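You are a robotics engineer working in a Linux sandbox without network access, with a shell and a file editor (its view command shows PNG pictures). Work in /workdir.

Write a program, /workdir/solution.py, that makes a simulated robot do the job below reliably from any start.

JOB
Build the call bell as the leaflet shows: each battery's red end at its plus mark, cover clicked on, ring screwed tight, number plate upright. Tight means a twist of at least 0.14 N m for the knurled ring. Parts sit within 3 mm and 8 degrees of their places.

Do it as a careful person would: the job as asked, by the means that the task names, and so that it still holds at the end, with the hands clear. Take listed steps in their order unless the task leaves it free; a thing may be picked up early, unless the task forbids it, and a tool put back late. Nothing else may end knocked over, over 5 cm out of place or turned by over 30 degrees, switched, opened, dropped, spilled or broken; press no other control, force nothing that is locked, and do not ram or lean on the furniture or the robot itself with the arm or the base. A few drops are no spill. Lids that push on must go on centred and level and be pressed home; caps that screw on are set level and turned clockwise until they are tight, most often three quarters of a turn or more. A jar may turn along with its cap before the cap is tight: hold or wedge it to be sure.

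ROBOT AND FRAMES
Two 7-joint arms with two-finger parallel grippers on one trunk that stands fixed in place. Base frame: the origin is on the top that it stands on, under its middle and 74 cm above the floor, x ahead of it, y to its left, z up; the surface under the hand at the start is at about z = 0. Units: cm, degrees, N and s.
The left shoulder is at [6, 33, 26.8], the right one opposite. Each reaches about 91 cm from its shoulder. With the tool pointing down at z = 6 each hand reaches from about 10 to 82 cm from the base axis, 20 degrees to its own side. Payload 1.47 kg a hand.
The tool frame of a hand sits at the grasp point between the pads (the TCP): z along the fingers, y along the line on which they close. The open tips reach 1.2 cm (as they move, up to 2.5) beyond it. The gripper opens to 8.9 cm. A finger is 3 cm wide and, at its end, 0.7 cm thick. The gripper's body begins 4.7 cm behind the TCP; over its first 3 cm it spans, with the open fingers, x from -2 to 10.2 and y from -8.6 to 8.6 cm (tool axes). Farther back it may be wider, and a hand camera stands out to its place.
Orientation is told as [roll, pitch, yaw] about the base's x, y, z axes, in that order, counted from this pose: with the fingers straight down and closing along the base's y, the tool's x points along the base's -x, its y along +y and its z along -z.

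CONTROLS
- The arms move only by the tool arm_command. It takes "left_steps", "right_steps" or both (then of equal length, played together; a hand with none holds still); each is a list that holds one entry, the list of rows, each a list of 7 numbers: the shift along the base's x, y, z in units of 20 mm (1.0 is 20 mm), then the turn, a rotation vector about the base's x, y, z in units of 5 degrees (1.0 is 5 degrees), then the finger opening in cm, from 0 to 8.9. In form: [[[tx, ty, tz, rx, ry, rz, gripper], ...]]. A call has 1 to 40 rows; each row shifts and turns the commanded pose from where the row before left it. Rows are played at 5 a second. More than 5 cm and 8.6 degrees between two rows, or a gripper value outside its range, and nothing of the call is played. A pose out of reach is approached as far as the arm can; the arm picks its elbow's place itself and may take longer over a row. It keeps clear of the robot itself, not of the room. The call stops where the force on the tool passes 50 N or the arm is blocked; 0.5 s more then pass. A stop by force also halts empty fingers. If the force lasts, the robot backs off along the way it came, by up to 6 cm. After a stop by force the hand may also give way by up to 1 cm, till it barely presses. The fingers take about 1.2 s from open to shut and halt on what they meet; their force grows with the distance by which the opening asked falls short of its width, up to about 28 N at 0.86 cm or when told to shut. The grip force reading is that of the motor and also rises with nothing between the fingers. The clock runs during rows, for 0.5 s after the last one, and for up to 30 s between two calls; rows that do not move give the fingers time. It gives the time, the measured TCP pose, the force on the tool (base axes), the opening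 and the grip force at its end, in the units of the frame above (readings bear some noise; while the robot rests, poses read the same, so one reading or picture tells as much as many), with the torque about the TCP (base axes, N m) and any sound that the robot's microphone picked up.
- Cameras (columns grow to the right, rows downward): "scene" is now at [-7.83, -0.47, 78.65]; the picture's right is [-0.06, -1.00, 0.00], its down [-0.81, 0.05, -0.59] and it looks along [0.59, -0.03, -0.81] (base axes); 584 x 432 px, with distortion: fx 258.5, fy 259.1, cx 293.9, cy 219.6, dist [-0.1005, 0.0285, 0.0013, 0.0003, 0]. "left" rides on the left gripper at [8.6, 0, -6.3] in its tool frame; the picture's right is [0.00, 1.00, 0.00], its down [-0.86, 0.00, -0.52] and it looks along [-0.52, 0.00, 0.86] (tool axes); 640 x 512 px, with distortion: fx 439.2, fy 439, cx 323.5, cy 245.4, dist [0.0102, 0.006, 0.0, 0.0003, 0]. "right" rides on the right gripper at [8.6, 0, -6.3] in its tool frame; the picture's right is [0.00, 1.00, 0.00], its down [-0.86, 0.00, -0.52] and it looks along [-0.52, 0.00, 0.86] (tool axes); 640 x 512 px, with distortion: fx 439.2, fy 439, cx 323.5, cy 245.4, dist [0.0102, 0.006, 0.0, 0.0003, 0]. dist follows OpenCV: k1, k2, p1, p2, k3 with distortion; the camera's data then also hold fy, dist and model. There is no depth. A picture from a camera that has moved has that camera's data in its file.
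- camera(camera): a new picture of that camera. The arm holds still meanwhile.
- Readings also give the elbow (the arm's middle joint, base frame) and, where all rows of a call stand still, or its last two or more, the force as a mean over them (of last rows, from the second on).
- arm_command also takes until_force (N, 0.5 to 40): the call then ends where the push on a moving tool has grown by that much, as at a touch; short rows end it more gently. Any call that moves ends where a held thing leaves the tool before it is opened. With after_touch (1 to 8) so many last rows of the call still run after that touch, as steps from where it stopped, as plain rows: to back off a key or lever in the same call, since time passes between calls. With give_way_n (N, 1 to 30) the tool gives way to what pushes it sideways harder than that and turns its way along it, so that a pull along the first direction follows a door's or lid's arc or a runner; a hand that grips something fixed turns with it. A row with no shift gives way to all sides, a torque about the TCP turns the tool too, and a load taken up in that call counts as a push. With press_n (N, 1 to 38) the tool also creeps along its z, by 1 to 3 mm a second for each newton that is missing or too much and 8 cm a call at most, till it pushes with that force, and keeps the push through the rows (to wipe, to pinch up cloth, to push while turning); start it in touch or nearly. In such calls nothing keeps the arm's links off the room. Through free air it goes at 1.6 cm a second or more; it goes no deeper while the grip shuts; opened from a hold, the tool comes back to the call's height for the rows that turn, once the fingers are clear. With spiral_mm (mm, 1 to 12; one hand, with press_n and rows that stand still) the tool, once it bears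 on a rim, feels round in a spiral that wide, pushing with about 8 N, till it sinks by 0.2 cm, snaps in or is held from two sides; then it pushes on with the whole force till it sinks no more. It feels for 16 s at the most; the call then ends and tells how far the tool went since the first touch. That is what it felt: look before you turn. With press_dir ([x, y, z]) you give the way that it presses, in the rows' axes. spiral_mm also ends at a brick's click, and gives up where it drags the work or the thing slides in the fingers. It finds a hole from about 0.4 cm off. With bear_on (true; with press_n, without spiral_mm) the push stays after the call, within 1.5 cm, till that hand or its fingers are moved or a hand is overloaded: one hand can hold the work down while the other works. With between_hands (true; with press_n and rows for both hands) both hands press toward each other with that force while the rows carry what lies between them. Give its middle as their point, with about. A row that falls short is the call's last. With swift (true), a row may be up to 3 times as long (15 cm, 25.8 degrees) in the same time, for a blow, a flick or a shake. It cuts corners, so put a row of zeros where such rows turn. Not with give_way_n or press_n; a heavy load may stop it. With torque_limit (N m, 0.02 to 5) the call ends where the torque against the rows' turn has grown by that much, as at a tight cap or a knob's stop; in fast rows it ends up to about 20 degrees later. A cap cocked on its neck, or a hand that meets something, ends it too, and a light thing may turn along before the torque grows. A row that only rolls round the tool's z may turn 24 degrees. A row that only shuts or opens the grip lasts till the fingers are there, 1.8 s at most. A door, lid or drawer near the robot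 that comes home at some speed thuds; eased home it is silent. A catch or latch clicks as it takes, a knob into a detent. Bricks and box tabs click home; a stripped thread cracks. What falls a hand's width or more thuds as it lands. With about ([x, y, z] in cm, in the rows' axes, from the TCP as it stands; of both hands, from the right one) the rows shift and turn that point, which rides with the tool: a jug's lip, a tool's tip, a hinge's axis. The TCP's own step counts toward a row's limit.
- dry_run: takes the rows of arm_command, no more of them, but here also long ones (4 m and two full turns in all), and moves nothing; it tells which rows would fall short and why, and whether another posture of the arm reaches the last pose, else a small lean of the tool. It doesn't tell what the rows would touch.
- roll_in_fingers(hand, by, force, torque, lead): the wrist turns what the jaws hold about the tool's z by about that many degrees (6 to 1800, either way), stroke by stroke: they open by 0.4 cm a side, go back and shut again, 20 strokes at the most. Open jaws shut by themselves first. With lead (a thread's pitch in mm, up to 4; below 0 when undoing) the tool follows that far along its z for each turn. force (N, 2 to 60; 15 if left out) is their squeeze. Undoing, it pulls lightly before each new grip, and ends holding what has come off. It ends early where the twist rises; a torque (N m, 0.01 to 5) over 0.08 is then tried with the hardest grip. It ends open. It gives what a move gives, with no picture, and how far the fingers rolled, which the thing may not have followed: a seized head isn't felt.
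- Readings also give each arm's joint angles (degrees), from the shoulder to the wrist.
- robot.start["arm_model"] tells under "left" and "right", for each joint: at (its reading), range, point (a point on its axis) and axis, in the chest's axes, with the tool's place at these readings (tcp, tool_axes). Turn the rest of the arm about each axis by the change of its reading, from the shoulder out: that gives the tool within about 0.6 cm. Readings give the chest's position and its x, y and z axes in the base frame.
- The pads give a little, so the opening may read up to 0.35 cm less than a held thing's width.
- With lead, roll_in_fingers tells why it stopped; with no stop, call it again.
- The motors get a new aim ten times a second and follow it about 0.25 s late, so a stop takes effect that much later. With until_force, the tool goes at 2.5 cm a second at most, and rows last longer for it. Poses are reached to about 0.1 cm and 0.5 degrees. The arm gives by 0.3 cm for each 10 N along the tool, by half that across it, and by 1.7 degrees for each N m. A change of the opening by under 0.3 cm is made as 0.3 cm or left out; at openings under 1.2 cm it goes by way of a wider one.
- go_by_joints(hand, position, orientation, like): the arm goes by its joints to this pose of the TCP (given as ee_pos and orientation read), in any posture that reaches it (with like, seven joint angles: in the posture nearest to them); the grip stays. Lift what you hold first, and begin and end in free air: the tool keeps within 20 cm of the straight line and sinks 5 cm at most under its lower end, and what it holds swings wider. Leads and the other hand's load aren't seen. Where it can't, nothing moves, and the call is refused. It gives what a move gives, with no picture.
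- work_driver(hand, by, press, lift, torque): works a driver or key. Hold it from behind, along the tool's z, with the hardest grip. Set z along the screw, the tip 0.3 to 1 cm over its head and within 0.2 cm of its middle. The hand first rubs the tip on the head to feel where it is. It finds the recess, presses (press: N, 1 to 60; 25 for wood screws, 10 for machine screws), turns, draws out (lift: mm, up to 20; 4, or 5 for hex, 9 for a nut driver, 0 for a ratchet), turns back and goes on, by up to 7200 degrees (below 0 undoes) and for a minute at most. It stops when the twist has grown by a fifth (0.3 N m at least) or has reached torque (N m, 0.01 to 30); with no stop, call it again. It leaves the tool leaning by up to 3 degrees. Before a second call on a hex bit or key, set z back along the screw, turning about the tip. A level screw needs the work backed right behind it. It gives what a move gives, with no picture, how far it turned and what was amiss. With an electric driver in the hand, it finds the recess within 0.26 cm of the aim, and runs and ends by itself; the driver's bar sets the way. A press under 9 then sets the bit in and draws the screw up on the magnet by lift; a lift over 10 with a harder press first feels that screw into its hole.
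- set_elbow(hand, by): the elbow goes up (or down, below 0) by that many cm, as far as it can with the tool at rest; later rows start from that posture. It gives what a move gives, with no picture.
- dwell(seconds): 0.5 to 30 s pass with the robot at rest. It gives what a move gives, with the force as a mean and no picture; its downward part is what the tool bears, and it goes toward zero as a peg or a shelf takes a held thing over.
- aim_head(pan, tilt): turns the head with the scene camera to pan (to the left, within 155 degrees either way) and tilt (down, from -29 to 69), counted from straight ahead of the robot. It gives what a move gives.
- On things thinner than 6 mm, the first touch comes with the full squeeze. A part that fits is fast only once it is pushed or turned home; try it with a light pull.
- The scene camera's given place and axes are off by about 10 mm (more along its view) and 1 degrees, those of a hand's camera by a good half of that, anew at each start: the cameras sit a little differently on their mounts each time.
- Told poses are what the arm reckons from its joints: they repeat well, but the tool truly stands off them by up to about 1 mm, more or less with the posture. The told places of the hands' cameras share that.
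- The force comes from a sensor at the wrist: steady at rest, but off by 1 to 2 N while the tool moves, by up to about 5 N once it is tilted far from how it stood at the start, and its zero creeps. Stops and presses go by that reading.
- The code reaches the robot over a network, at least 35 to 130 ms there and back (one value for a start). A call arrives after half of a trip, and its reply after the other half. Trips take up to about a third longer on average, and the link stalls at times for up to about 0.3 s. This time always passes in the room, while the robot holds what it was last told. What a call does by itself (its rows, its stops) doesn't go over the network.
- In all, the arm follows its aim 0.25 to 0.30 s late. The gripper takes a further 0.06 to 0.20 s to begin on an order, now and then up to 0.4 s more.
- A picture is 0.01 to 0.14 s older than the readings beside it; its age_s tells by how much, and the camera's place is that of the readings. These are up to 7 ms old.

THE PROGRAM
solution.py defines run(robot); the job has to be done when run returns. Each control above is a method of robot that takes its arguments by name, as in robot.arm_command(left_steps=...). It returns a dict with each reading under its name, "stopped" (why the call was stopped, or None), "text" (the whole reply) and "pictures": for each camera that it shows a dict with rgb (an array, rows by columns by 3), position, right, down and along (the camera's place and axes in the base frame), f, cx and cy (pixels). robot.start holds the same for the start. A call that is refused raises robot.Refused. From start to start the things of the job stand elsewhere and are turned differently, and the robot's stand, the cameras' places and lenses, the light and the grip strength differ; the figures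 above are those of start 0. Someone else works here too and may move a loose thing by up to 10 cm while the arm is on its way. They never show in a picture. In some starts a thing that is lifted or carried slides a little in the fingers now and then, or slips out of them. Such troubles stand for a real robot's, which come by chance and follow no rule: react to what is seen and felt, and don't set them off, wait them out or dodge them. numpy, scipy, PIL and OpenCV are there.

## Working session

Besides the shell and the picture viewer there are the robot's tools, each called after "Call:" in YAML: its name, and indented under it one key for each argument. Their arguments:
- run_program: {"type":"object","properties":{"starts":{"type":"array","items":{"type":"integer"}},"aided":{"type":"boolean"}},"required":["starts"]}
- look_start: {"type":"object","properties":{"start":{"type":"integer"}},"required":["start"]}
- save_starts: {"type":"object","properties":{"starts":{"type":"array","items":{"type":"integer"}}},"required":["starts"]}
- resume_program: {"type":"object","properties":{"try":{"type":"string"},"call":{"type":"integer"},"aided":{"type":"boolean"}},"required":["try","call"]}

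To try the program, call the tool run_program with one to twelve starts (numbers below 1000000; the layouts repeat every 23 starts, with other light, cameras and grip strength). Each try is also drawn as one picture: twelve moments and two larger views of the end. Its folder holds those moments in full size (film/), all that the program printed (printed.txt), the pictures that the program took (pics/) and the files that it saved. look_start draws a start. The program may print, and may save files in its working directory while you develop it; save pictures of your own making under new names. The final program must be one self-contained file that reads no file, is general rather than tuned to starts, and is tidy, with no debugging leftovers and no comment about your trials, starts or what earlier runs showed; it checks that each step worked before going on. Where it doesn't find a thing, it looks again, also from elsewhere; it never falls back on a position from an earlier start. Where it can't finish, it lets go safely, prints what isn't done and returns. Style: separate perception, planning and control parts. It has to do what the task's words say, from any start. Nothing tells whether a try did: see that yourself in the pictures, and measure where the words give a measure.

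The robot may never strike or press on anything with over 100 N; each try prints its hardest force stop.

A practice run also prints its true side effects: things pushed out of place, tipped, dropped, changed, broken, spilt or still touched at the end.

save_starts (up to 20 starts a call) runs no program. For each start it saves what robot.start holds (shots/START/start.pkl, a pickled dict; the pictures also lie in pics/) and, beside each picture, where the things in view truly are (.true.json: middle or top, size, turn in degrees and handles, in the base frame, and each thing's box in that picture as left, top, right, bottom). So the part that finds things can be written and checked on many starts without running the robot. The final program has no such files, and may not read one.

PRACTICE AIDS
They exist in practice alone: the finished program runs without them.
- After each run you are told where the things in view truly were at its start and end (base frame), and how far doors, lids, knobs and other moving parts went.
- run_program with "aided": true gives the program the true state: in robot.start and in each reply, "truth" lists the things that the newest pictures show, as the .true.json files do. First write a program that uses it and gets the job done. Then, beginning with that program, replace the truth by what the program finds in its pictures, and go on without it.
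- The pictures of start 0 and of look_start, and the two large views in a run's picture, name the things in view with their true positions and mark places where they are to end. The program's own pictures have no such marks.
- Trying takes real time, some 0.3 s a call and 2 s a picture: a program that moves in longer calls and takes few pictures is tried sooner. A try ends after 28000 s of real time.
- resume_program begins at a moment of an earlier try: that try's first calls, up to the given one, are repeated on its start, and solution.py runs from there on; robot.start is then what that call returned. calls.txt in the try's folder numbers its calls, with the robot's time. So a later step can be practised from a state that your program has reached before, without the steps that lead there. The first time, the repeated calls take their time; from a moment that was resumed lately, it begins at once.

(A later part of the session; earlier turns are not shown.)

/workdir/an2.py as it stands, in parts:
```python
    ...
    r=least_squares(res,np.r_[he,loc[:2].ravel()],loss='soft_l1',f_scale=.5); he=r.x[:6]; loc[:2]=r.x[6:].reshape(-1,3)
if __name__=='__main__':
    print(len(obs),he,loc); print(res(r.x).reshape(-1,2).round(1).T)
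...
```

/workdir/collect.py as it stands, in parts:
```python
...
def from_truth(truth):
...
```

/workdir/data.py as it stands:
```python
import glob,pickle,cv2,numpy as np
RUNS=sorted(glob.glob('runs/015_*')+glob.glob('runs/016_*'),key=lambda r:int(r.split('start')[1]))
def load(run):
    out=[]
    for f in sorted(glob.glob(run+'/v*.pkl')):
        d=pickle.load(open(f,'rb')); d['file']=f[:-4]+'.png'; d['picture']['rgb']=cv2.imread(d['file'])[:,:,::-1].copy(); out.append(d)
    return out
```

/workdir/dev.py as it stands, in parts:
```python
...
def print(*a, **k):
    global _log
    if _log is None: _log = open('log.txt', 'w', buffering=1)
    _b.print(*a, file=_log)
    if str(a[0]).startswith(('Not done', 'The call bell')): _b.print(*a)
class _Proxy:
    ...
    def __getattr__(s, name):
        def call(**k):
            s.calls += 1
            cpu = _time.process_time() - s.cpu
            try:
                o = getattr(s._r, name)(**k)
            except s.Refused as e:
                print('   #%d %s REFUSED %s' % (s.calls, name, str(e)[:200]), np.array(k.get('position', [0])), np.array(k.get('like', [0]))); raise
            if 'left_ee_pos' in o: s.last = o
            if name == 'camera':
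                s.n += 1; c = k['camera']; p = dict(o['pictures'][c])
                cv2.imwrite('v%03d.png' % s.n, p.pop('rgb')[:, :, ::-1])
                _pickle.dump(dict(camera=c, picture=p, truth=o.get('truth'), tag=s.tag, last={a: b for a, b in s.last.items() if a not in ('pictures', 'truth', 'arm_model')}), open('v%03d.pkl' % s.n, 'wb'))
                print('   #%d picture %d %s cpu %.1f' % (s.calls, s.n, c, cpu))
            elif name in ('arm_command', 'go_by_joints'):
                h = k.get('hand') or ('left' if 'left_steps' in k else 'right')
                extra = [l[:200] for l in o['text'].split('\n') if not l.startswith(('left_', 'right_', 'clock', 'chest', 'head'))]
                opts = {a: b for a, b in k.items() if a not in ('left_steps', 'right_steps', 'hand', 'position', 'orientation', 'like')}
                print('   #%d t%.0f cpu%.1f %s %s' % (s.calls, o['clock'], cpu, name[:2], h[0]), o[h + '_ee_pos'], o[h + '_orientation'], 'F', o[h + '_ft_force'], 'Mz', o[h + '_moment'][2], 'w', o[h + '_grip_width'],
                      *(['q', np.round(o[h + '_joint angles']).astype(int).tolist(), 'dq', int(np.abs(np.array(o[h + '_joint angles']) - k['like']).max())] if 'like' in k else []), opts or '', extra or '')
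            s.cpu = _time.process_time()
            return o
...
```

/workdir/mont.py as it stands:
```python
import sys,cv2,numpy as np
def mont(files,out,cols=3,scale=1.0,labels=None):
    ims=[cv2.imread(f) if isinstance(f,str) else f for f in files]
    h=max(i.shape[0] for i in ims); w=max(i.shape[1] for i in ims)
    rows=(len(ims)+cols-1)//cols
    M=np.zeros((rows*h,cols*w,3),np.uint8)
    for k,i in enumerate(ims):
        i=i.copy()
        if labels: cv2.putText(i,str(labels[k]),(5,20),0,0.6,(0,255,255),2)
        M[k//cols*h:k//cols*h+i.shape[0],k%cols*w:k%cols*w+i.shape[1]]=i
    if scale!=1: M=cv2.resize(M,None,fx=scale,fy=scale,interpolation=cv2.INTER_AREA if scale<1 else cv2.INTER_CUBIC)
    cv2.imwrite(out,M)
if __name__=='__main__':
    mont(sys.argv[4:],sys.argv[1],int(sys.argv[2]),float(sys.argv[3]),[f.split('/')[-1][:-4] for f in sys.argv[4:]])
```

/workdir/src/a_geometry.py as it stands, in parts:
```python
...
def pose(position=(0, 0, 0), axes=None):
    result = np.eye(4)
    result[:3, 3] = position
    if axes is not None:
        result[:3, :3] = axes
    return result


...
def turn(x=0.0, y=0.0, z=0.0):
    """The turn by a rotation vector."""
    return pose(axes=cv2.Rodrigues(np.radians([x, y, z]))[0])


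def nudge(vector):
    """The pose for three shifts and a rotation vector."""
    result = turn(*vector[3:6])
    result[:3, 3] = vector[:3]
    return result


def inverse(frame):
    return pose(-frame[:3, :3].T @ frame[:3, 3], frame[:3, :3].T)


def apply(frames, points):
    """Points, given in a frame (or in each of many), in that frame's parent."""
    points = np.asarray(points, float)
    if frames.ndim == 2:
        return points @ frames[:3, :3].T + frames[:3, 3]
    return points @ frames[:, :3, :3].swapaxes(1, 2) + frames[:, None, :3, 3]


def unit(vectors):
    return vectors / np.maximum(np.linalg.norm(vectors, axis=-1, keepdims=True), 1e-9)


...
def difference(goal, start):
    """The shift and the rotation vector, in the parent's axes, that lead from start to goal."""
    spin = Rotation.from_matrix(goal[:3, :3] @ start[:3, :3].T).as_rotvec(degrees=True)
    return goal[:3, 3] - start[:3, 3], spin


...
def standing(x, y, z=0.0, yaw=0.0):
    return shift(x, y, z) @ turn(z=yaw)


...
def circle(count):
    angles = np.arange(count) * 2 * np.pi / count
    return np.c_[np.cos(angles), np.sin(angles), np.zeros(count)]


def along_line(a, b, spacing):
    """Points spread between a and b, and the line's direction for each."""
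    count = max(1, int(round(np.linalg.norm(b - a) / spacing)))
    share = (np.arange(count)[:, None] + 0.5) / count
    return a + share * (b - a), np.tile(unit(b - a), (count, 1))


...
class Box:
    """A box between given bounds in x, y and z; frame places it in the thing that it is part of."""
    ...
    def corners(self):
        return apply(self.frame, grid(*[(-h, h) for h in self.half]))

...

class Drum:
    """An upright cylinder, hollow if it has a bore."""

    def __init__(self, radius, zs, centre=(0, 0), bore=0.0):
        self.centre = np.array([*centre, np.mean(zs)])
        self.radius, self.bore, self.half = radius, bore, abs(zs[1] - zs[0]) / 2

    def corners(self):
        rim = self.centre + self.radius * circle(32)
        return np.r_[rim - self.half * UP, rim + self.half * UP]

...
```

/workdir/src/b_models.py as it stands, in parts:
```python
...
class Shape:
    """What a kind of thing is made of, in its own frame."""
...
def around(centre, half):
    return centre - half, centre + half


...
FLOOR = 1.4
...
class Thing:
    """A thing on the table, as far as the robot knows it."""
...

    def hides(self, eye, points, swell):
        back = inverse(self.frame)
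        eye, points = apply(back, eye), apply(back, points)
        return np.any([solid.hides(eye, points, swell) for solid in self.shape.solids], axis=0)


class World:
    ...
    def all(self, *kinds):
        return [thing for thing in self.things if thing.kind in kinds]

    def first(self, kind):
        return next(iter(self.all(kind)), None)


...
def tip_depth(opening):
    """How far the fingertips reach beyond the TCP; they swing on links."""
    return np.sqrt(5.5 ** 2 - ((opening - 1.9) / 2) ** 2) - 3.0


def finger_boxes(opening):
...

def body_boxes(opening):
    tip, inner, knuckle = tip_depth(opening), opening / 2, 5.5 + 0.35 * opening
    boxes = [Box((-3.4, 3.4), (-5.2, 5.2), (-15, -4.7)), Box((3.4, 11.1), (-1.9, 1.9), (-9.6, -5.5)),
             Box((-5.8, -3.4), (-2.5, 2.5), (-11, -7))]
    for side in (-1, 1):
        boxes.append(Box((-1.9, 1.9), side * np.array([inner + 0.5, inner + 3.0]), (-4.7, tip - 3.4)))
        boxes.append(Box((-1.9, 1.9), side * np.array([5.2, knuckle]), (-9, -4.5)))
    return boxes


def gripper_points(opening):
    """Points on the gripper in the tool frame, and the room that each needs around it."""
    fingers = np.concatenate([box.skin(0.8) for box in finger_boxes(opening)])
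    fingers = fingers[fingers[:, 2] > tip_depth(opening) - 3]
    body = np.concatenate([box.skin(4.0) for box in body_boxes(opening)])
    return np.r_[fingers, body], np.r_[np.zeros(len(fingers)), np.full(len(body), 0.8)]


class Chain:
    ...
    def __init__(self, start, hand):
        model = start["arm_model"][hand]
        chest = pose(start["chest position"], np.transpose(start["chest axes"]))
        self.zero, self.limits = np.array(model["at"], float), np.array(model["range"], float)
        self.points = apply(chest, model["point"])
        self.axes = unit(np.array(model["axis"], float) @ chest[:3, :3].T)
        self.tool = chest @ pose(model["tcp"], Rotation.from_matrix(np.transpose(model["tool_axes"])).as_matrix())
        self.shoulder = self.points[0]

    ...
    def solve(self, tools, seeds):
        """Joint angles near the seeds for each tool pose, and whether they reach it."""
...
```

View /workdir/v/a.png

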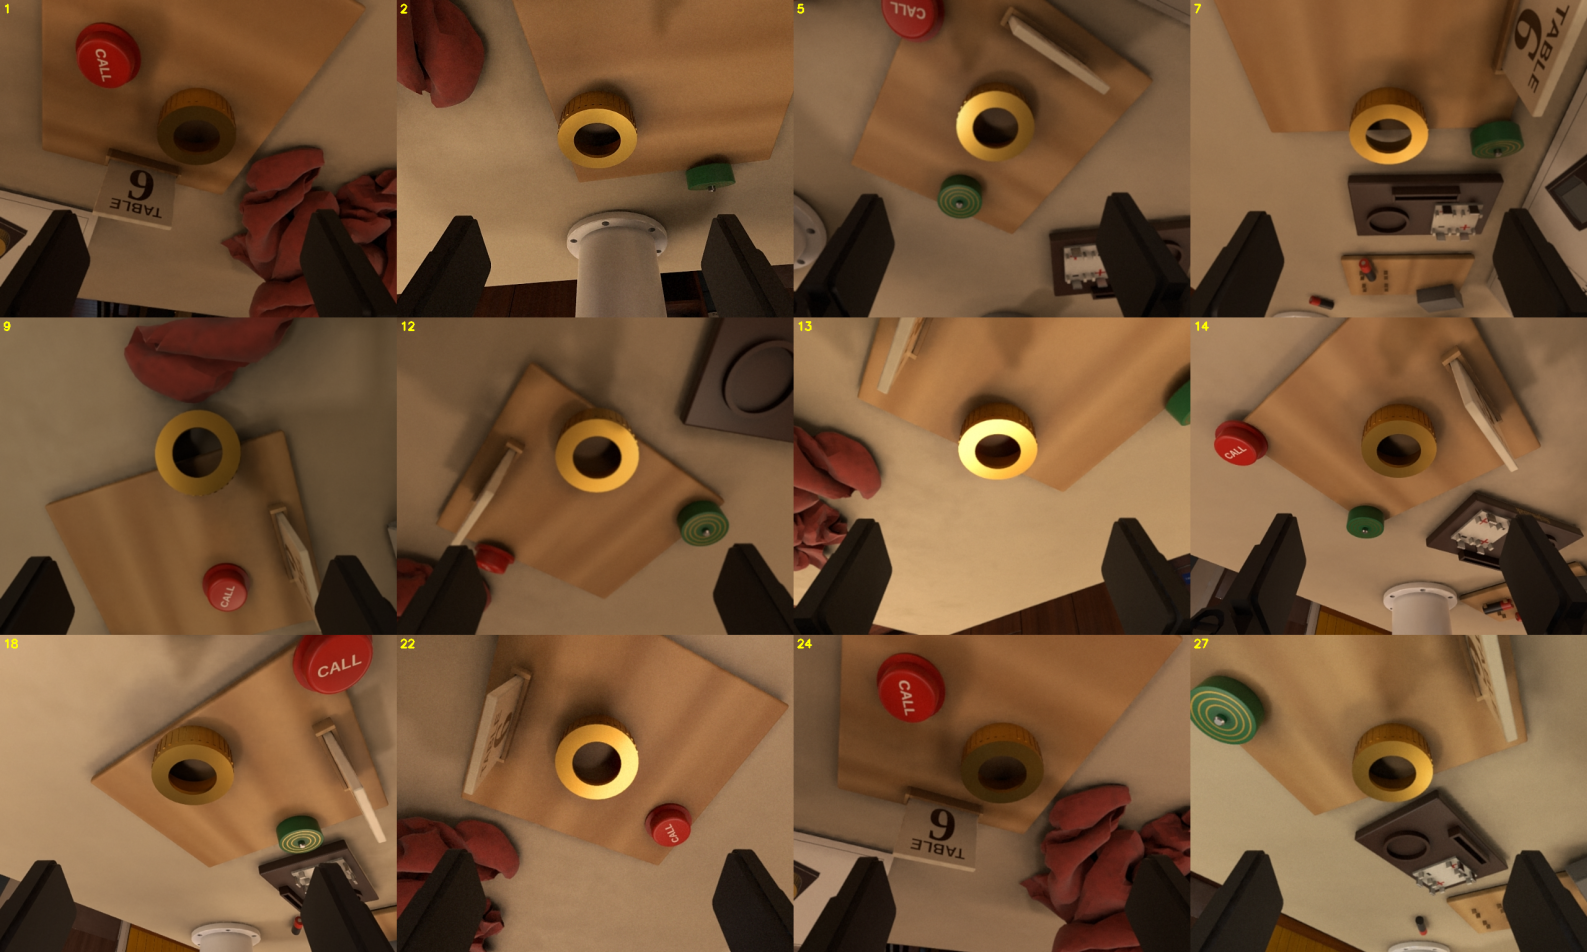

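View /workdir/v/b.png

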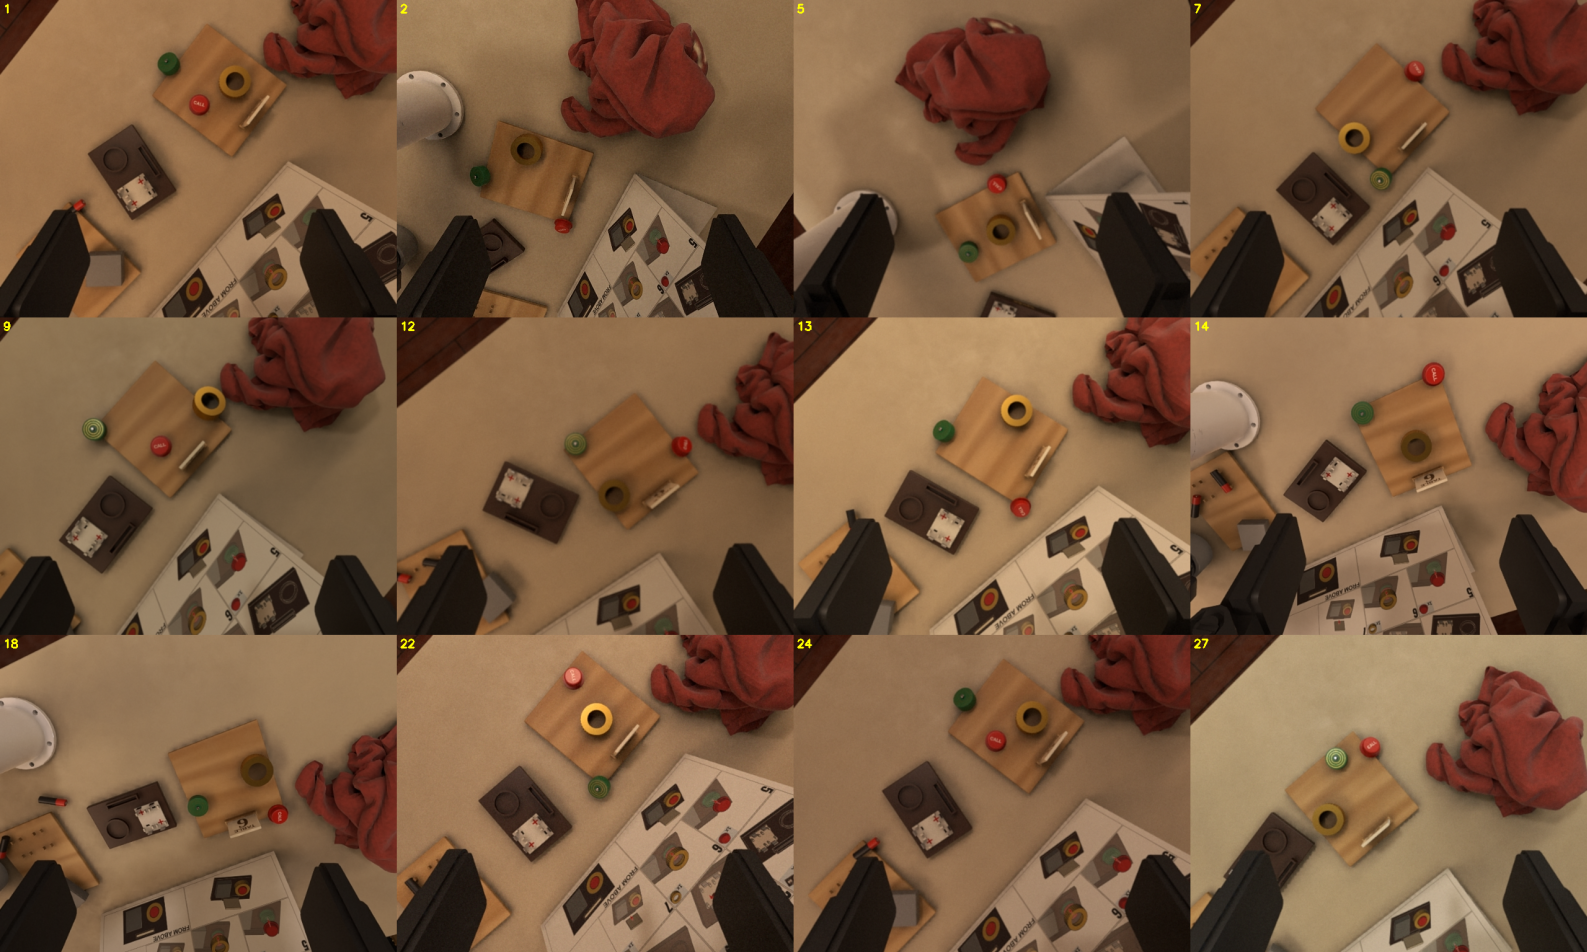

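```bash
cd /workdir && cat > src/c1_views.py <<'EOF'
# ======================================================================================
# Perception: pictures, and models fitted to their edges
# ======================================================================================

class Camera:
    """What has been learned about a camera: how it truly sits, and how it shows the table's colour."""

    def __init__(self):
        self.error = np.eye(4)
        self.calibrated = False
        self.table = None


class View:
    """One picture, with the gripper's place at that moment if the camera rides on one."""

    def __init__(self, camera, picture, tool=None, opening=None):
        self.camera, self.tool, self.opening = camera, tool, opening
        axes = np.transpose([picture["right"], picture["down"], picture["along"]])
        self.told = pose(picture["position"], Rotation.from_matrix(axes).as_matrix())
        self.focal = np.array([picture["f"], picture.get("fy", picture["f"])], float)
        self.centre = np.array([picture["cx"], picture["cy"]], float)
        self.lens = np.array(picture.get("dist", np.zeros(5)), float)
        self.rgb = cv2.GaussianBlur(np.asarray(picture["rgb"], np.float32)[..., :3], (0, 0), 0.8)
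        self.size = np.array(self.rgb.shape[1::-1])
        self.cache = {}

    @property
    def frame(self):
        return self.told @ self.camera.error

    @property
    def eye(self):
        return self.frame[:3, 3]

    def project(self, points):
        local = apply(inverse(self.frame), points)
        flat = np.clip(local[..., :2] / np.maximum(local[..., 2:], 0.5), -1.6, 1.6)
        x, y = flat[..., 0], flat[..., 1]
        k1, k2, p1, p2, k3 = self.lens
        r = x * x + y * y
        skew = np.stack([2 * p1 * x * y + p2 * (r + 2 * x * x), p1 * (r + 2 * y * y) + 2 * p2 * x * y], -1)
        return (flat * (1 + r * (k1 + r * (k2 + r * k3)))[..., None] + skew) * self.focal + self.centre

    def on_level(self, pixels, height):
        """Where the rays through the pixels meet the level plane at that height."""
        matrix = np.c_[np.diag([*self.focal, 1])[:, :2], [*self.centre, 1]]
        flat = cv2.undistortPoints(np.array(pixels, float).reshape(-1, 1, 2), matrix, self.lens)[:, 0]
        rays = np.c_[flat, np.ones(len(flat))] @ self.frame[:3, :3].T
        return self.eye + rays * ((height - self.eye[2]) / np.minimum(rays[:, 2:], -0.05))

    def read(self, image, pixels):
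        """The values of an image at the nearest pixels."""
        columns, rows = (np.clip(np.rint(pixels[..., k]), 0, self.size[k] - 1).astype(int) for k in (0, 1))
        return image[rows, columns]

    def shows(self, points, things=(), swell=0.15):
        """Which points lie in the picture, and are hidden neither by the fingers nor by the things."""
        pixels = self.project(points)
        shown = ((pixels > 4) & (pixels < self.size - 5)).all(1)
        if self.tool is not None:
            back = inverse(self.tool)
            eye, local = apply(back, self.eye), apply(back, points)
            for box in finger_boxes(self.opening) + link_boxes(self.opening):
                shown &= ~box.hides(eye, local, 0.15 if self.camera.calibrated else 1.3)
        for thing in things:
            if shown.any() and thing.may_hide(self.eye, points[shown]):
                shown &= ~thing.hides(self.eye, points, swell)
        return shown


def outline(thing, view, others, spacing=7.0):
    """Points on the thing's edges that the view shows, in the thing's frame, and the edges' normals in the picture."""
    step = spacing * np.linalg.norm(thing.middle - view.eye) / view.focal[0]
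    eye = apply(inverse(thing.frame), view.eye)
    lines = [line for solid in thing.shape.solids + thing.shape.details for line in solid.edges(eye, step)]
    points, directions = (np.concatenate(column) for column in zip(*lines))
    placed = apply(thing.frame, points)
    along = view.project(apply(thing.frame, points + 0.01 * directions)) - view.project(placed)
    shown = view.shows(placed, others) & ~thing.hides(view.eye, placed, -0.04)
    shown &= np.linalg.norm(along, axis=1) > 0.025 * spacing / step / 10
    return points[shown], (unit(along) @ [[0, 1], [-1, 0]])[shown]


def nearest_edges(view, pixels, normals, reach):
    """The strongest edge within reach along each normal, and whether there is one."""
    steps = np.arange(-reach - 1.5, reach + 1.6, 0.5)
    where = (pixels[:, None] + steps[:, None] * normals[:, None]).astype(np.float32)
    sideways = (normals @ [[0, 1], [-1, 0]]).astype(np.float32)[:, None]
    profile = sum(cv2.remap(view.rgb, where + k * sideways, None, cv2.INTER_LINEAR) for k in (-1.5, 0, 1.5)) / 3
    slope = np.linalg.norm(profile[:, 4:] - profile[:, :-4], axis=2)
    left, middle, right = slope[:, :-2], slope[:, 1:-1], slope[:, 2:]
    peaks = middle * (middle >= left) * (middle > right)
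    best = (np.sqrt(peaks) * np.exp(-0.5 * (steps[3:-3] / reach) ** 2)).argmax(1)
    a, b, c = (values[np.arange(len(best)), best] for values in (left, peaks, right))
    offset = steps[3:-3][best] + 0.5 * np.clip(0.5 * (c - a) / np.maximum(2 * b - a - c, 1e-6), -1, 1)
    return pixels + offset[:, None] * normals, b > 3.0 + 0.02 * profile.mean((1, 2))


def fit_edges(thing, views, others, spread, reaches=(3, 2, 1.5), camera=None):
    """Moves the thing, and a camera on its mount if one is given, till the model's edges lie on the pictures'.

    spread is how far the thing may go in each of its six freedoms (base axes). Returns the share
    of edge points that agree with each view.
    """
    start, pivot = thing.frame, pose(thing.middle)
    spread = np.r_[spread, [1.0] * 6 * (camera is not None)]

    def place(values):
        values = values * spread
        thing.frame = pivot @ nudge(values[:6]) @ inverse(pivot) @ start
        if camera is not None:
            camera.error = mount @ nudge(values[6:])

    def misses(values):
        place(values)
        return [((view.project(apply(thing.frame, points)) - edges) * normals).sum(1)
                for view, points, normals, edges, _ in matches]

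    mount = None if camera is None else camera.error
    values = np.zeros(len(spread))
    for reach in reaches:
        matches = []
        for view in views:
            points, normals = outline(thing, view, others)
            if len(points):
                edges, found = nearest_edges(view, view.project(apply(thing.frame, points)), normals, reach)
                matches.append((view, points[found], normals[found], edges[found], len(points)))
        if sum(len(match[1]) for match in matches) < 12:
            place(np.zeros(len(spread)))
            return np.zeros(len(views))
        for _ in range(4):
            miss = np.concatenate(misses(values))
            rates = np.transpose([np.concatenate(misses(values + step)) - miss for step in 0.01 * np.eye(len(values))]) / 0.01
            weighted = rates.T / (1 + (miss / (0.3 * reach)) ** 2)
            values = values - np.linalg.solve(weighted @ rates + np.eye(len(values)), weighted @ miss + values)
        place(values)
    shares = {match[0]: (np.abs(miss) < 1.0).sum() / match[4] for match, miss in zip(matches, misses(values))}
    return np.array([shares.get(view, 0.0) for view in views])


EOF
python3 - <<'EOF'
s=open('/workdir/src/b_models.py').read()
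a=s.index('def body_boxes(opening):'); b=s.index('def gripper_points(')
s=s[:a]+'''def link_boxes(opening):
    tip, inner = tip_depth(opening), opening / 2
    return [Box((-1.9, 1.9), side * np.array([inner + 0.3, inner + 3.0]), (-4.7, tip - 3.4)) for side in (-1, 1)]


def body_boxes(opening):
    knuckle = 5.5 + 0.35 * opening
    return link_boxes(opening) + [Box((-3.4, 3.4), (-5.2, 5.2), (-15, -4.7)), Box((-1.9, 1.9), (-knuckle, knuckle), (-9, -4.5)),
                                  Box((3.4, 11.1), (-1.9, 1.9), (-9.6, -5.5)), Box((-5.8, -3.4), (-2.5, 2.5), (-11, -7))]


'''+s[b:]
s=s.replace('''    def hides(self, eye, points, swell):
        back = inverse(self.frame)''','''    def may_hide(self, eye, points):
        rays, to_middle = unit(points - eye), self.middle - eye
        return (np.linalg.norm(np.cross(rays, to_middle), axis=1) < self.shape.reach + 1).any()

    def hides(self, eye, points, swell):
        back = inverse(self.frame)''')
open('/workdir/src/b_models.py','w').write(s)
EOF
cat > lab.py <<'EOF'
import sys,time
from data import *
from mont import mont
_src=''.join(open(f).read() for f in sorted(glob.glob('src/[a-e]*.py')))
exec(compile(_src,'ALL','exec')); open('ALL','w').write(_src)
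np.set_printoptions(precision=2,suppress=True,linewidth=200)
exec(open('collect.py').read().split('def run')[0])
def tool_of(l,h): return pose(l[h+'_ee_pos'],Rotation.from_euler('xyz',l[h+'_orientation'],degrees=True).as_matrix())@turn(y=180)
def session(run):
    D=load(run); cams={c:Camera() for c in('scene','left','right')}; V=[]; T=[]
    for d in D:
        c=d['camera']; l=d['last']
        v=View(cams[c],d['picture'],*(() if c=='scene' else (tool_of(l,c),l[c+'_grip_width']))); v.tag=d['tag']; v.name=c; v.file=d['file']; v.last=l; V.append(v)
        for t in d['truth'] or []:
            if not any(u['name']==t['name'] and np.linalg.norm(np.subtract(u['centre'],t['centre']))<1 for u in T): T.append(t)
    return cams,V,T
def draw(view,things,others=(),box=None,zoom=2,gamma=.7,size=None):
    im=cv2.imread(view.file); 
    if box is None:
        c=view.project(things[0].middle); r=size or int(things[0].shape.reach*view.focal[0]/np.linalg.norm(things[0].middle-view.eye)*1.2); box=(int(c[0]-r),int(c[1]-r),2*r,2*r); zoom=zoom*190/(2*r)
    M=np.array([[zoom,0,(.5-box[0])*zoom-.5],[0,zoom,(.5-box[1])*zoom-.5]])
    im=cv2.warpAffine((255*(im/255.)**gamma).astype(np.uint8),M,(int(box[2]*zoom),int(box[3]*zoom)),flags=cv2.INTER_CUBIC)
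    for t in things:
        P,_=outline(t,view,[o for o in list(others)+list(things) if o is not t])
        for u in view.project(apply(t.frame,P))@M[:,:2].T+M[:,2]: cv2.circle(im,tuple(int(x*16) for x in u),16,(255,255,0),-1,cv2.LINE_AA,4)
    return im
EOF
cat > t.py <<'EOF'
from lab import *
out={};ims=[]
for r in RUNS:
    cams,V,T=session(r); w=from_truth(T); foot=w.first('foot'); f0=foot.frame
    for h in('left','right'):
        vs=[v for v in V if v.tag=='foot' and v.name==h]
        if not vs: continue
        t=time.time(); foot.frame=f0
        sh=fit_edges(foot,vs,[],[1,1,.001,.001,.001,3],(30,24,18,12,8,6,4,3,2,1.5),cams[h])
        d=difference(foot.frame,f0); e=difference(cams[h].error,np.eye(4))
        print(r[-8:],h,sh,'d',d[0][:2],d[1][2].round(1),'he',*e,round(time.time()-t,1)); out[r,h]=(cams[h].error,foot.frame)
    if len(ims)<8: ims.append(draw(vs[1] if vs else [v for v in V if v.tag=='foot'][1],[foot]))
pickle.dump(out,open('cal.pkl','wb')); mont(ims,'v/a.png',4)
EOF
python3 t.py
```

```text
6_start1 left [0.51 0.71 0.68 0.84 0.81] d [-0.04 -0.05] 0.1 he [ 0.42 -0.01 -0.25] [-0.66 -0.1   0.45] 0.4
6_start2 left [0.72 0.77 0.8  0.67 0.7 ] d [-0.02  0.02] -0.1 he [ 0.23 -0.02 -0.31] [ 0.17 -0.32  0.35] 0.4
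6_start2 right [0.78 0.8  0.78 0.67 0.66] d [-0.04  0.  ] 0.0 he [-0.08 -0.68  0.22] [-0.71 -0.28 -0.07] 0.4
5_start5 left [0.69 0.67 0.72 0.63 0.73] d [ 0.02 -0.02] 2.0 he [-0.2   0.38 -0.77] [-0.8   0.89 -0.63] 0.4
5_start5 right [0.69 0.74 0.78 0.82] d [0.01 0.05] 0.3 he [ 0.44  0.88 -1.38] [-0.22  0.23 -0.32] 0.3
5_start7 left [0.58 0.79 0.61 0.74 0.69] d [-0.01 -0.01] 1.3 he [-0.03  0.13 -0.4 ] [-0.22  0.94 -0.15] 0.4
6_start9 left [0.57 0.41 0.83 0.66 0.56] d [-0.11 -0.05] 0.7 he [ 0.34 -0.48  1.  ] [-0.15  0.02 -0.58] 0.4
_start12 left [0.53 0.72 0.49 0.86 0.73] d [0.05 0.02] 0.3 he [-0.19 -0.34  0.53] [-0.39  1.   -0.09] 0.4
_start13 left [0.7  0.69 0.58 0.39 0.83] d [ 0.1  -0.09] 2.1 he [-0.47  0.52 -0.39] [ 0.01  1.24 -1.5 ] 0.4
_start14 left [0.81 0.72 0.62 0.63 0.72] d [-0.06 -0.02] 0.1 he [-0.37  0.29 -1.3 ] [-0.62 -0.28 -0.09] 0.4
_start18 left [0.87 0.61 0.81 0.64 0.78] d [-0.01 -0.01] 0.1 he [ 0.51 -0.37  0.45] [-0.61  0.19 -0.49] 0.4
_start22 left [0.63 0.76 0.57 0.49 0.77] d [-0.2  -0.14] 0.8 he [-0.22  0.24  0.4 ] [-0.12  0.89 -0.78] 0.4
_start24 left [0.49 0.73 0.68 0.88 0.76] d [0.02 0.04] 0.6 he [-0.73 -0.03  0.63] [0.17 0.85 0.27] 0.4
_start27 left [0.66 0.72 0.79 0.51 0.53] d [-0.06  0.02] 0.8 he [-0.03  0.05  0.19] [ 0.02  0.04 -0.32] 0.4
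```

View /workdir/v/a.png

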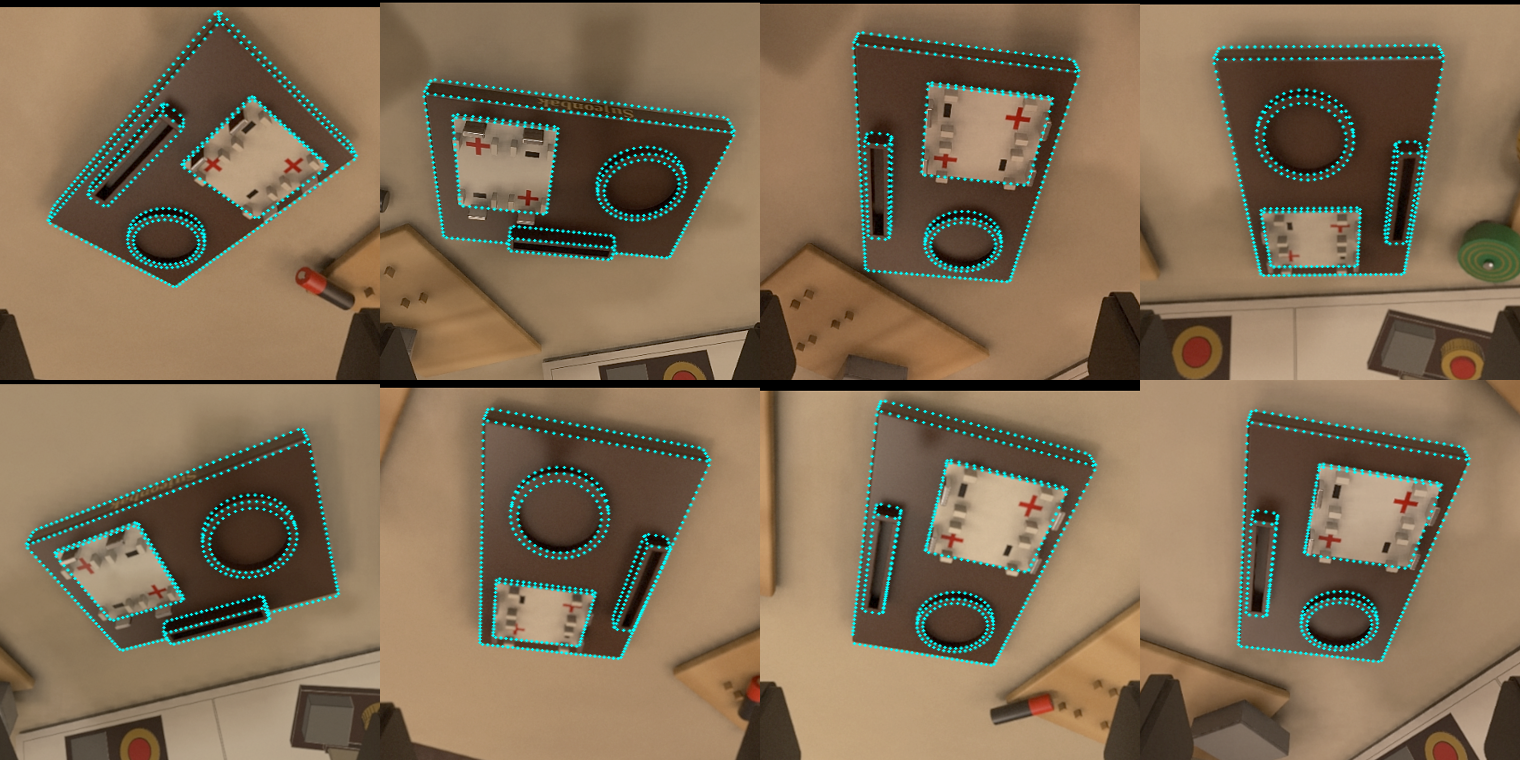

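```bash
cd /workdir && cat > t.py <<'EOF'
from lab import *
cal=pickle.load(open('cal.pkl','rb')); ims=[]
for r,k in [(RUNS[1],1),(RUNS[8],0)]:
    cams,V,T=session(r); cams['left'].error,f=cal[r,'left']; foot=Thing('foot',f)
    v=[v for v in V if v.tag=='foot'][k]; c=v.project(foot.middle)
    im=cv2.imread(v.file); x,y=int(c[0]),int(c[1]); im=im[max(y-170,0):y+150,x-190:x+190]
    ims.append(cv2.resize((255*(im/255.)**.55).astype(np.uint8),None,fx=2.1,fy=2.1,interpolation=cv2.INTER_CUBIC))
mont(ims,'v/a.png',2)
ims=[]
for r in [RUNS[i] for i in (1,4,6,9)]:
    cams,V,T=session(r); cams['left'].error,f=cal[r,'left']
    for tag in ('battery','cover','module','button','plate'):
        v=[v for v in V if v.tag==tag][1]; im=cv2.imread(v.file)[110:310,223:423]
        ims.append((255*(im/255.)**.7).astype(np.uint8))
mont(ims,'v/b.png',5,1.5)
EOF
python3 t.py
```

```text
(no output)
```

View /workdir/v/a.png

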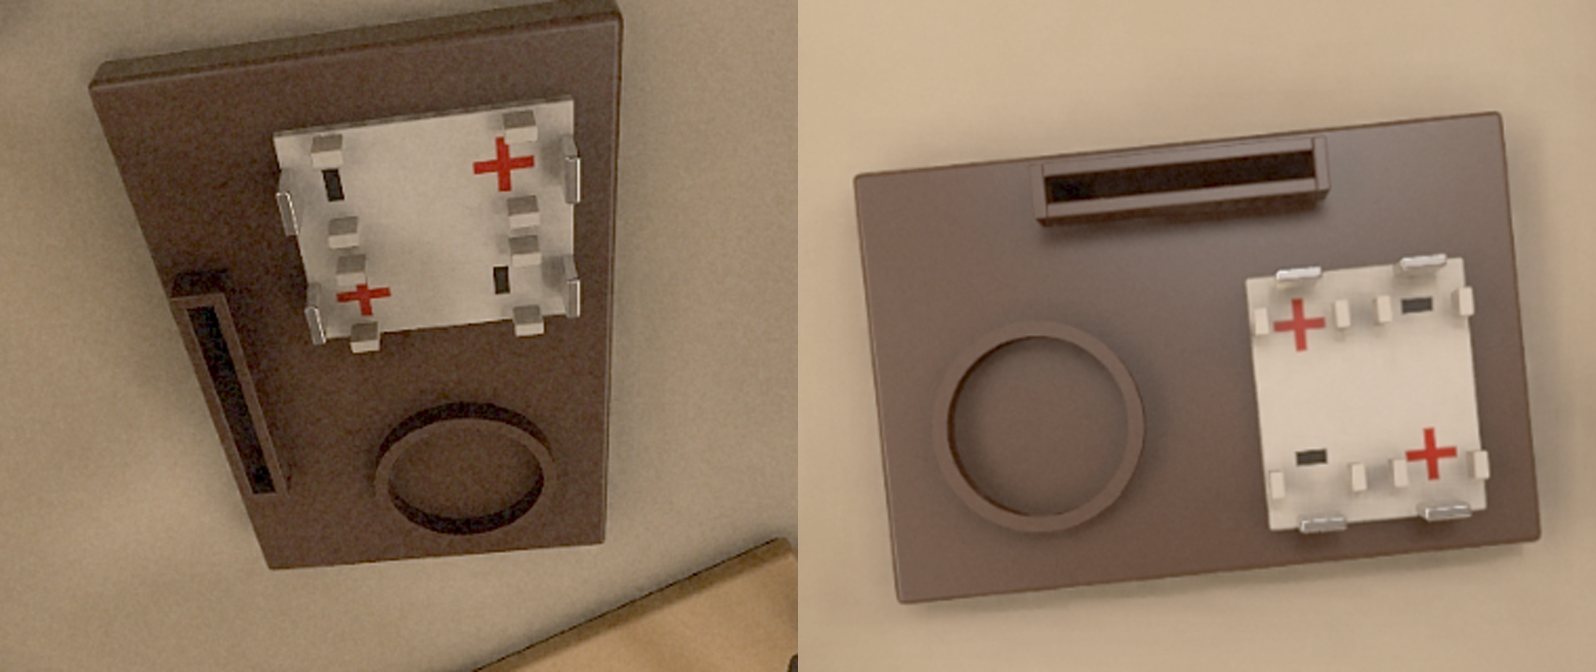

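View /workdir/v/b.png

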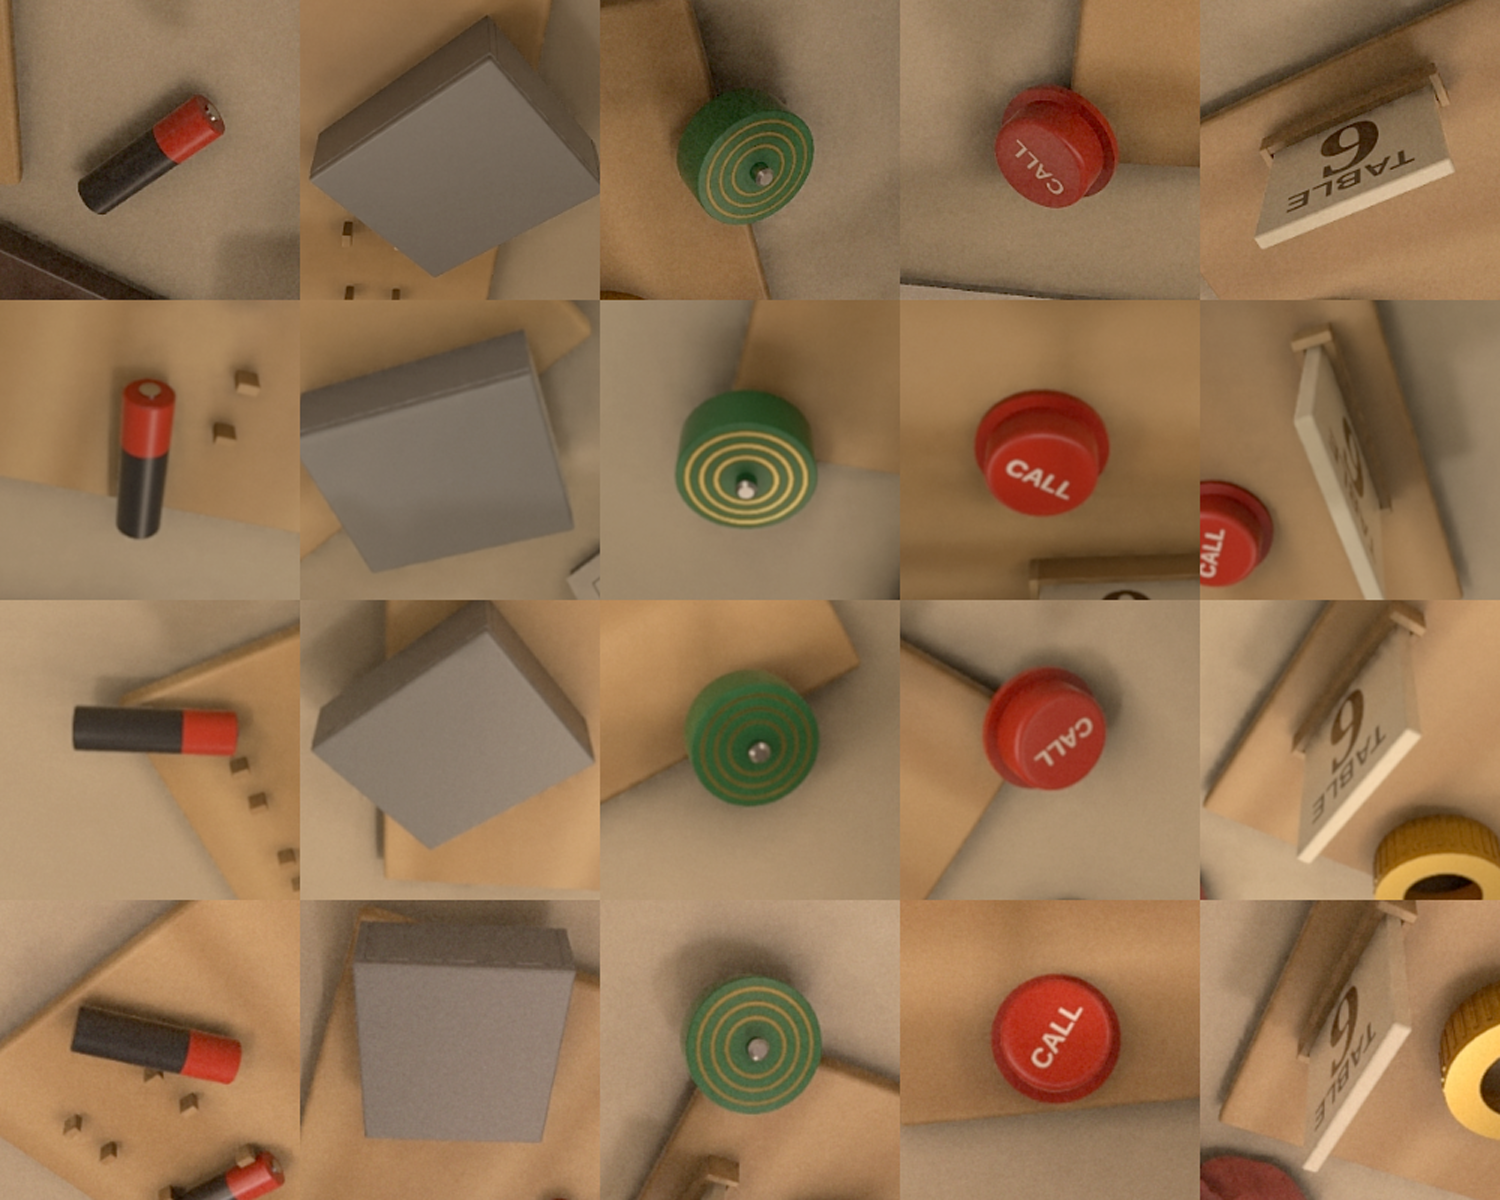

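```bash
cd /workdir && python3 - <<'EOF'
s=open('src/a_geometry.py').read()
s=s.replace('''class Drum:''','''class Mark:
    """A flat, level outline that shows on a thing."""

    def __init__(self, xs, ys, z):
        self.points = np.array([(xs[0], ys[0], z), (xs[1], ys[0], z), (xs[1], ys[1], z), (xs[0], ys[1], z)], float)

    def edges(self, eye, spacing):
        return [along_line(a, b, spacing) for a, b in zip(self.points, np.roll(self.points, 1, 0))]


class Drum:''')
open('src/a_geometry.py','w').write(s)
EOF
cat > bundle.py <<'EOF'
from lab import *
import scipy.sparse as sp
def pts_for(make,x,eye,counts=None):
    """edge points with derivative wrt shape parameters"""
    def f(x,step):
        sh=make(x); return [l[0] for s in sh.solids+sh.details for l in s.edges(eye,step)]
    return f
def bundle(make,x0,names,items,free,reaches=(2.5,2,1.5,1.5),cam=True):
    x=np.array(x0,float); n=len(x)
    for reach in reaches:
        H=np.eye(n)*1; g=np.zeros(n); allr=[]; sh=make(x); shs=[make(x+d) for d in np.eye(n)*1e-4]
        for thing,views,others in items:
            thing.shape=sh; camera=views[0].camera if cam else None
            fit_edges(thing,views,others,free,(reach,),camera)
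            R=[];JS=[];JP=[]
            for v in views:
                P,N=outline(thing,v,others)
                if len(P)<5: continue
                u=v.project(apply(thing.frame,P)); E,ok=nearest_edges(v,u,N,reach); P,N,E,u=P[ok],N[ok],E[ok],u[ok]
                if len(P)<5: continue
                step=7*np.linalg.norm(thing.middle-v.eye)/v.focal[0]; eye=apply(inverse(thing.frame),v.eye)
                al=lambda s_:np.concatenate([l[0] for s in s_.solids+s_.details for l in s.edges(eye,step)])
                A=al(sh); B=[al(s_) for s_ in shs]
                if any(len(b)!=len(A) for b in B): continue
                idx=np.linalg.norm(P[:,None]-A[None],axis=2).argmin(1)
                R.append(((u-E)*N).sum(1)); JS.append(np.array([((v.project(apply(thing.frame,b[idx]))-u)*N).sum(1)/1e-4 for b in B]).T)
                J=[]; piv=pose(thing.middle)
                for d in np.diag(free)*1e-3: J.append(((v.project(apply(piv@nudge(d)@inverse(piv)@thing.frame,P))-u)*N).sum(1)/1e-3)
                if cam:
                    e=camera.error
                    for d in np.eye(6)*1e-3: camera.error=e@nudge(d); J.append(((v.project(apply(thing.frame,P))-u)*N).sum(1)/1e-3)
                    camera.error=e
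                JP.append(np.array(J).T)
            if not R: continue
            r=np.concatenate(R);S=np.concatenate(JS);Q=np.concatenate(JP); w=1/(1+(r/(.3*reach))**2); allr.append(r)
            K=np.linalg.inv((Q.T*w)@Q+np.eye(Q.shape[1])); C=(S.T*w)@Q
            H+=(S.T*w)@S-C@K@C.T; g+=(S.T*w)@r-C@K@((Q.T*w)@r)
        x=x-1.3*np.linalg.solve(H,g)
    r=np.concatenate(allr); print('median',np.median(abs(r)).round(3),{k:round(float(v),3) for k,v in zip(names,x)})
    return x
def run005():
    import an1
    cam=Camera(); cam.error=nudge([-.41,.41,.81,-.26,.33,-.46])
    return Thing('foot',standing(55.175,5.635,0,94.87)),[View(cam,p,pose(t,R),8.88) for p,t,R in an1.views],[]
if __name__=='__main__':
    d=dict(bx=7.5,by=5,z0=.2,z1=1.35,hx=3.71,hy=-1.21,hw=2.5,hl=2.9,hz=1.7,sx=0,sy=3.93,sl=3.265,sw=.6,sz=2.4,il=2.96,iw=.29,cx=-3.72,cy=-1.21,ro=2.37,ri=2.02,cz=2.0)
    names=list(d)
    def make(x):
        p=dict(zip(names,x))
        return Shape([Box(around(0,p['bx']),around(0,p['by']),(p['z0'],p['z1'])),Box(around(p['hx'],p['hw']),around(p['hy'],p['hl']),(FLOOR,p['hz'])),Box(around(p['sx'],p['sl']),around(p['sy'],p['sw']),(FLOOR,p['sz'])),Drum(p['ro'],(FLOOR,p['cz']),(p['cx'],p['cy']),p['ri'])],
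          [Mark(around(p['sx'],p['il']),around(p['sy'],p['iw']),p['sz'])])
    cal=pickle.load(open('cal.pkl','rb')); items=[run005()]
    for r in RUNS:
        cams,V,T=session(r); w=from_truth(T); cams['left'].error,f=cal[r,'left']; foot=Thing('foot',f); oth=[t for t in w.things if t.kind!='foot']
        vs=[v for v in V if v.name=='left' and v.shows(apply(f,foot.shape.corners[:8]),oth).sum()>=7 ]
        for v in vs: v.rgb=v.rgb
        sh=fit_edges(foot,vs,oth,[1,1,.001,.001,.001,3],(8,6,4,3,2,1.5),cams['left']); items.append((foot,vs,oth)); del V
    x=bundle(make,list(d.values()),names,items,[1,1,.001,.001,.001,3],(2.5,2,1.5,1.5,1.5,1.5))
    for r,(foot,vs,oth) in zip(RUNS,items[1:]):
        t=from_truth(session(r)[2]).first('foot'); dd=difference(foot.frame,t.frame)
        print(r[-8:],len(vs),dd[0][:2],dd[1][2].round(1),*difference(vs[0].camera.error,np.eye(4)),fit_edges(foot,vs,oth,[.001]*6,(1.5,))); cal[r,'left']=(vs[0].camera.error,foot.frame)
    pickle.dump(cal,open('cal.pkl','wb'))
EOF
python3 bundle.py
```

```text
median 0.33 {'bx': 7.462, 'by': 4.967, 'z0': 0.22, 'z1': 1.302, 'hx': 3.701, 'hy': -1.201, 'hw': 2.456, 'hl': 2.86, 'hz': 1.651, 'sx': -0.005, 'sy': 3.908, 'sl': 3.246, 'sw': 0.596, 'sz': 2.347, 'il': 2.956, 'iw': 0.299, 'cx': -3.712, 'cy': -1.201, 'ro': 2.355, 'ri': 2.02, 'cz': 1.959}
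6_start1 6 [-0.026 -0.087] 0.3 [ 0.43   0.052 -0.052] [-0.383 -0.077  0.227] [0.81  0.751 0.648 0.72  0.949 0.907]
6_start2 6 [-0.018  0.02 ] -0.4 [ 0.414 -0.045 -0.142] [ 0.195 -0.819  0.535] [0.824 0.954 0.807 0.853 0.926 0.75 ]
5_start5 4 [0.011 0.004] 0.5 [ 0.291  0.662 -0.618] [ 0.01  -0.403  0.303] [0.752 0.782 0.702 0.695]
5_start7 7 [-0.013 -0.014] 0.3 [ 0.184  0.047 -0.198] [-0.329  0.332  0.59 ] [0.772 0.775 0.765 0.841 0.831 0.808 0.829]
6_start9 8 [-0.103 -0.035] -0.0 [ 0.427 -0.431  1.234] [ 0.042 -0.261  0.305] [0.844 0.796 0.909 0.738 0.578 0.924 0.633 0.525]
_start12 7 [0.066 0.014] 0.0 [-0.121 -0.371  0.741] [-0.362  0.817  0.156] [0.854 0.817 0.76  0.794 0.705 0.912 0.784]
_start13 5 [ 0.097 -0.108] 0.2 [ 0.085  0.555 -0.196] [ 0.219 -0.309 -0.227] [0.479 0.806 0.723 0.757 0.899]
_start14 5 [-0.057 -0.017] -0.0 [-0.296  0.382 -1.053] [-0.32  -0.444 -0.028] [0.913 0.806 0.79  0.662 0.805]
_start18 5 [-0.004 -0.003] 0.4 [ 0.446 -0.449  0.648] [-0.707  0.365 -0.773] [0.984 0.745 0.845 0.812 0.894]
_start22 6 [-0.258 -0.1  ] -0.2 [-0.027  0.198  0.576] [-0.003  0.176 -0.186] [0.8   0.819 0.39  0.936 0.837 0.777]
_start24 6 [0.029 0.032] 0.4 [-0.614 -0.047  0.816] [0.237 0.595 0.37 ] [0.785 0.751 0.665 0.743 0.68  0.9  ]
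_start27 8 [-0.053  0.029] 0.0 [0.264 0.087 0.376] [ 0.254 -0.761  0.216] [0.886 0.842 0.911 0.682 0.741 0.944 0.903 0.596]
```

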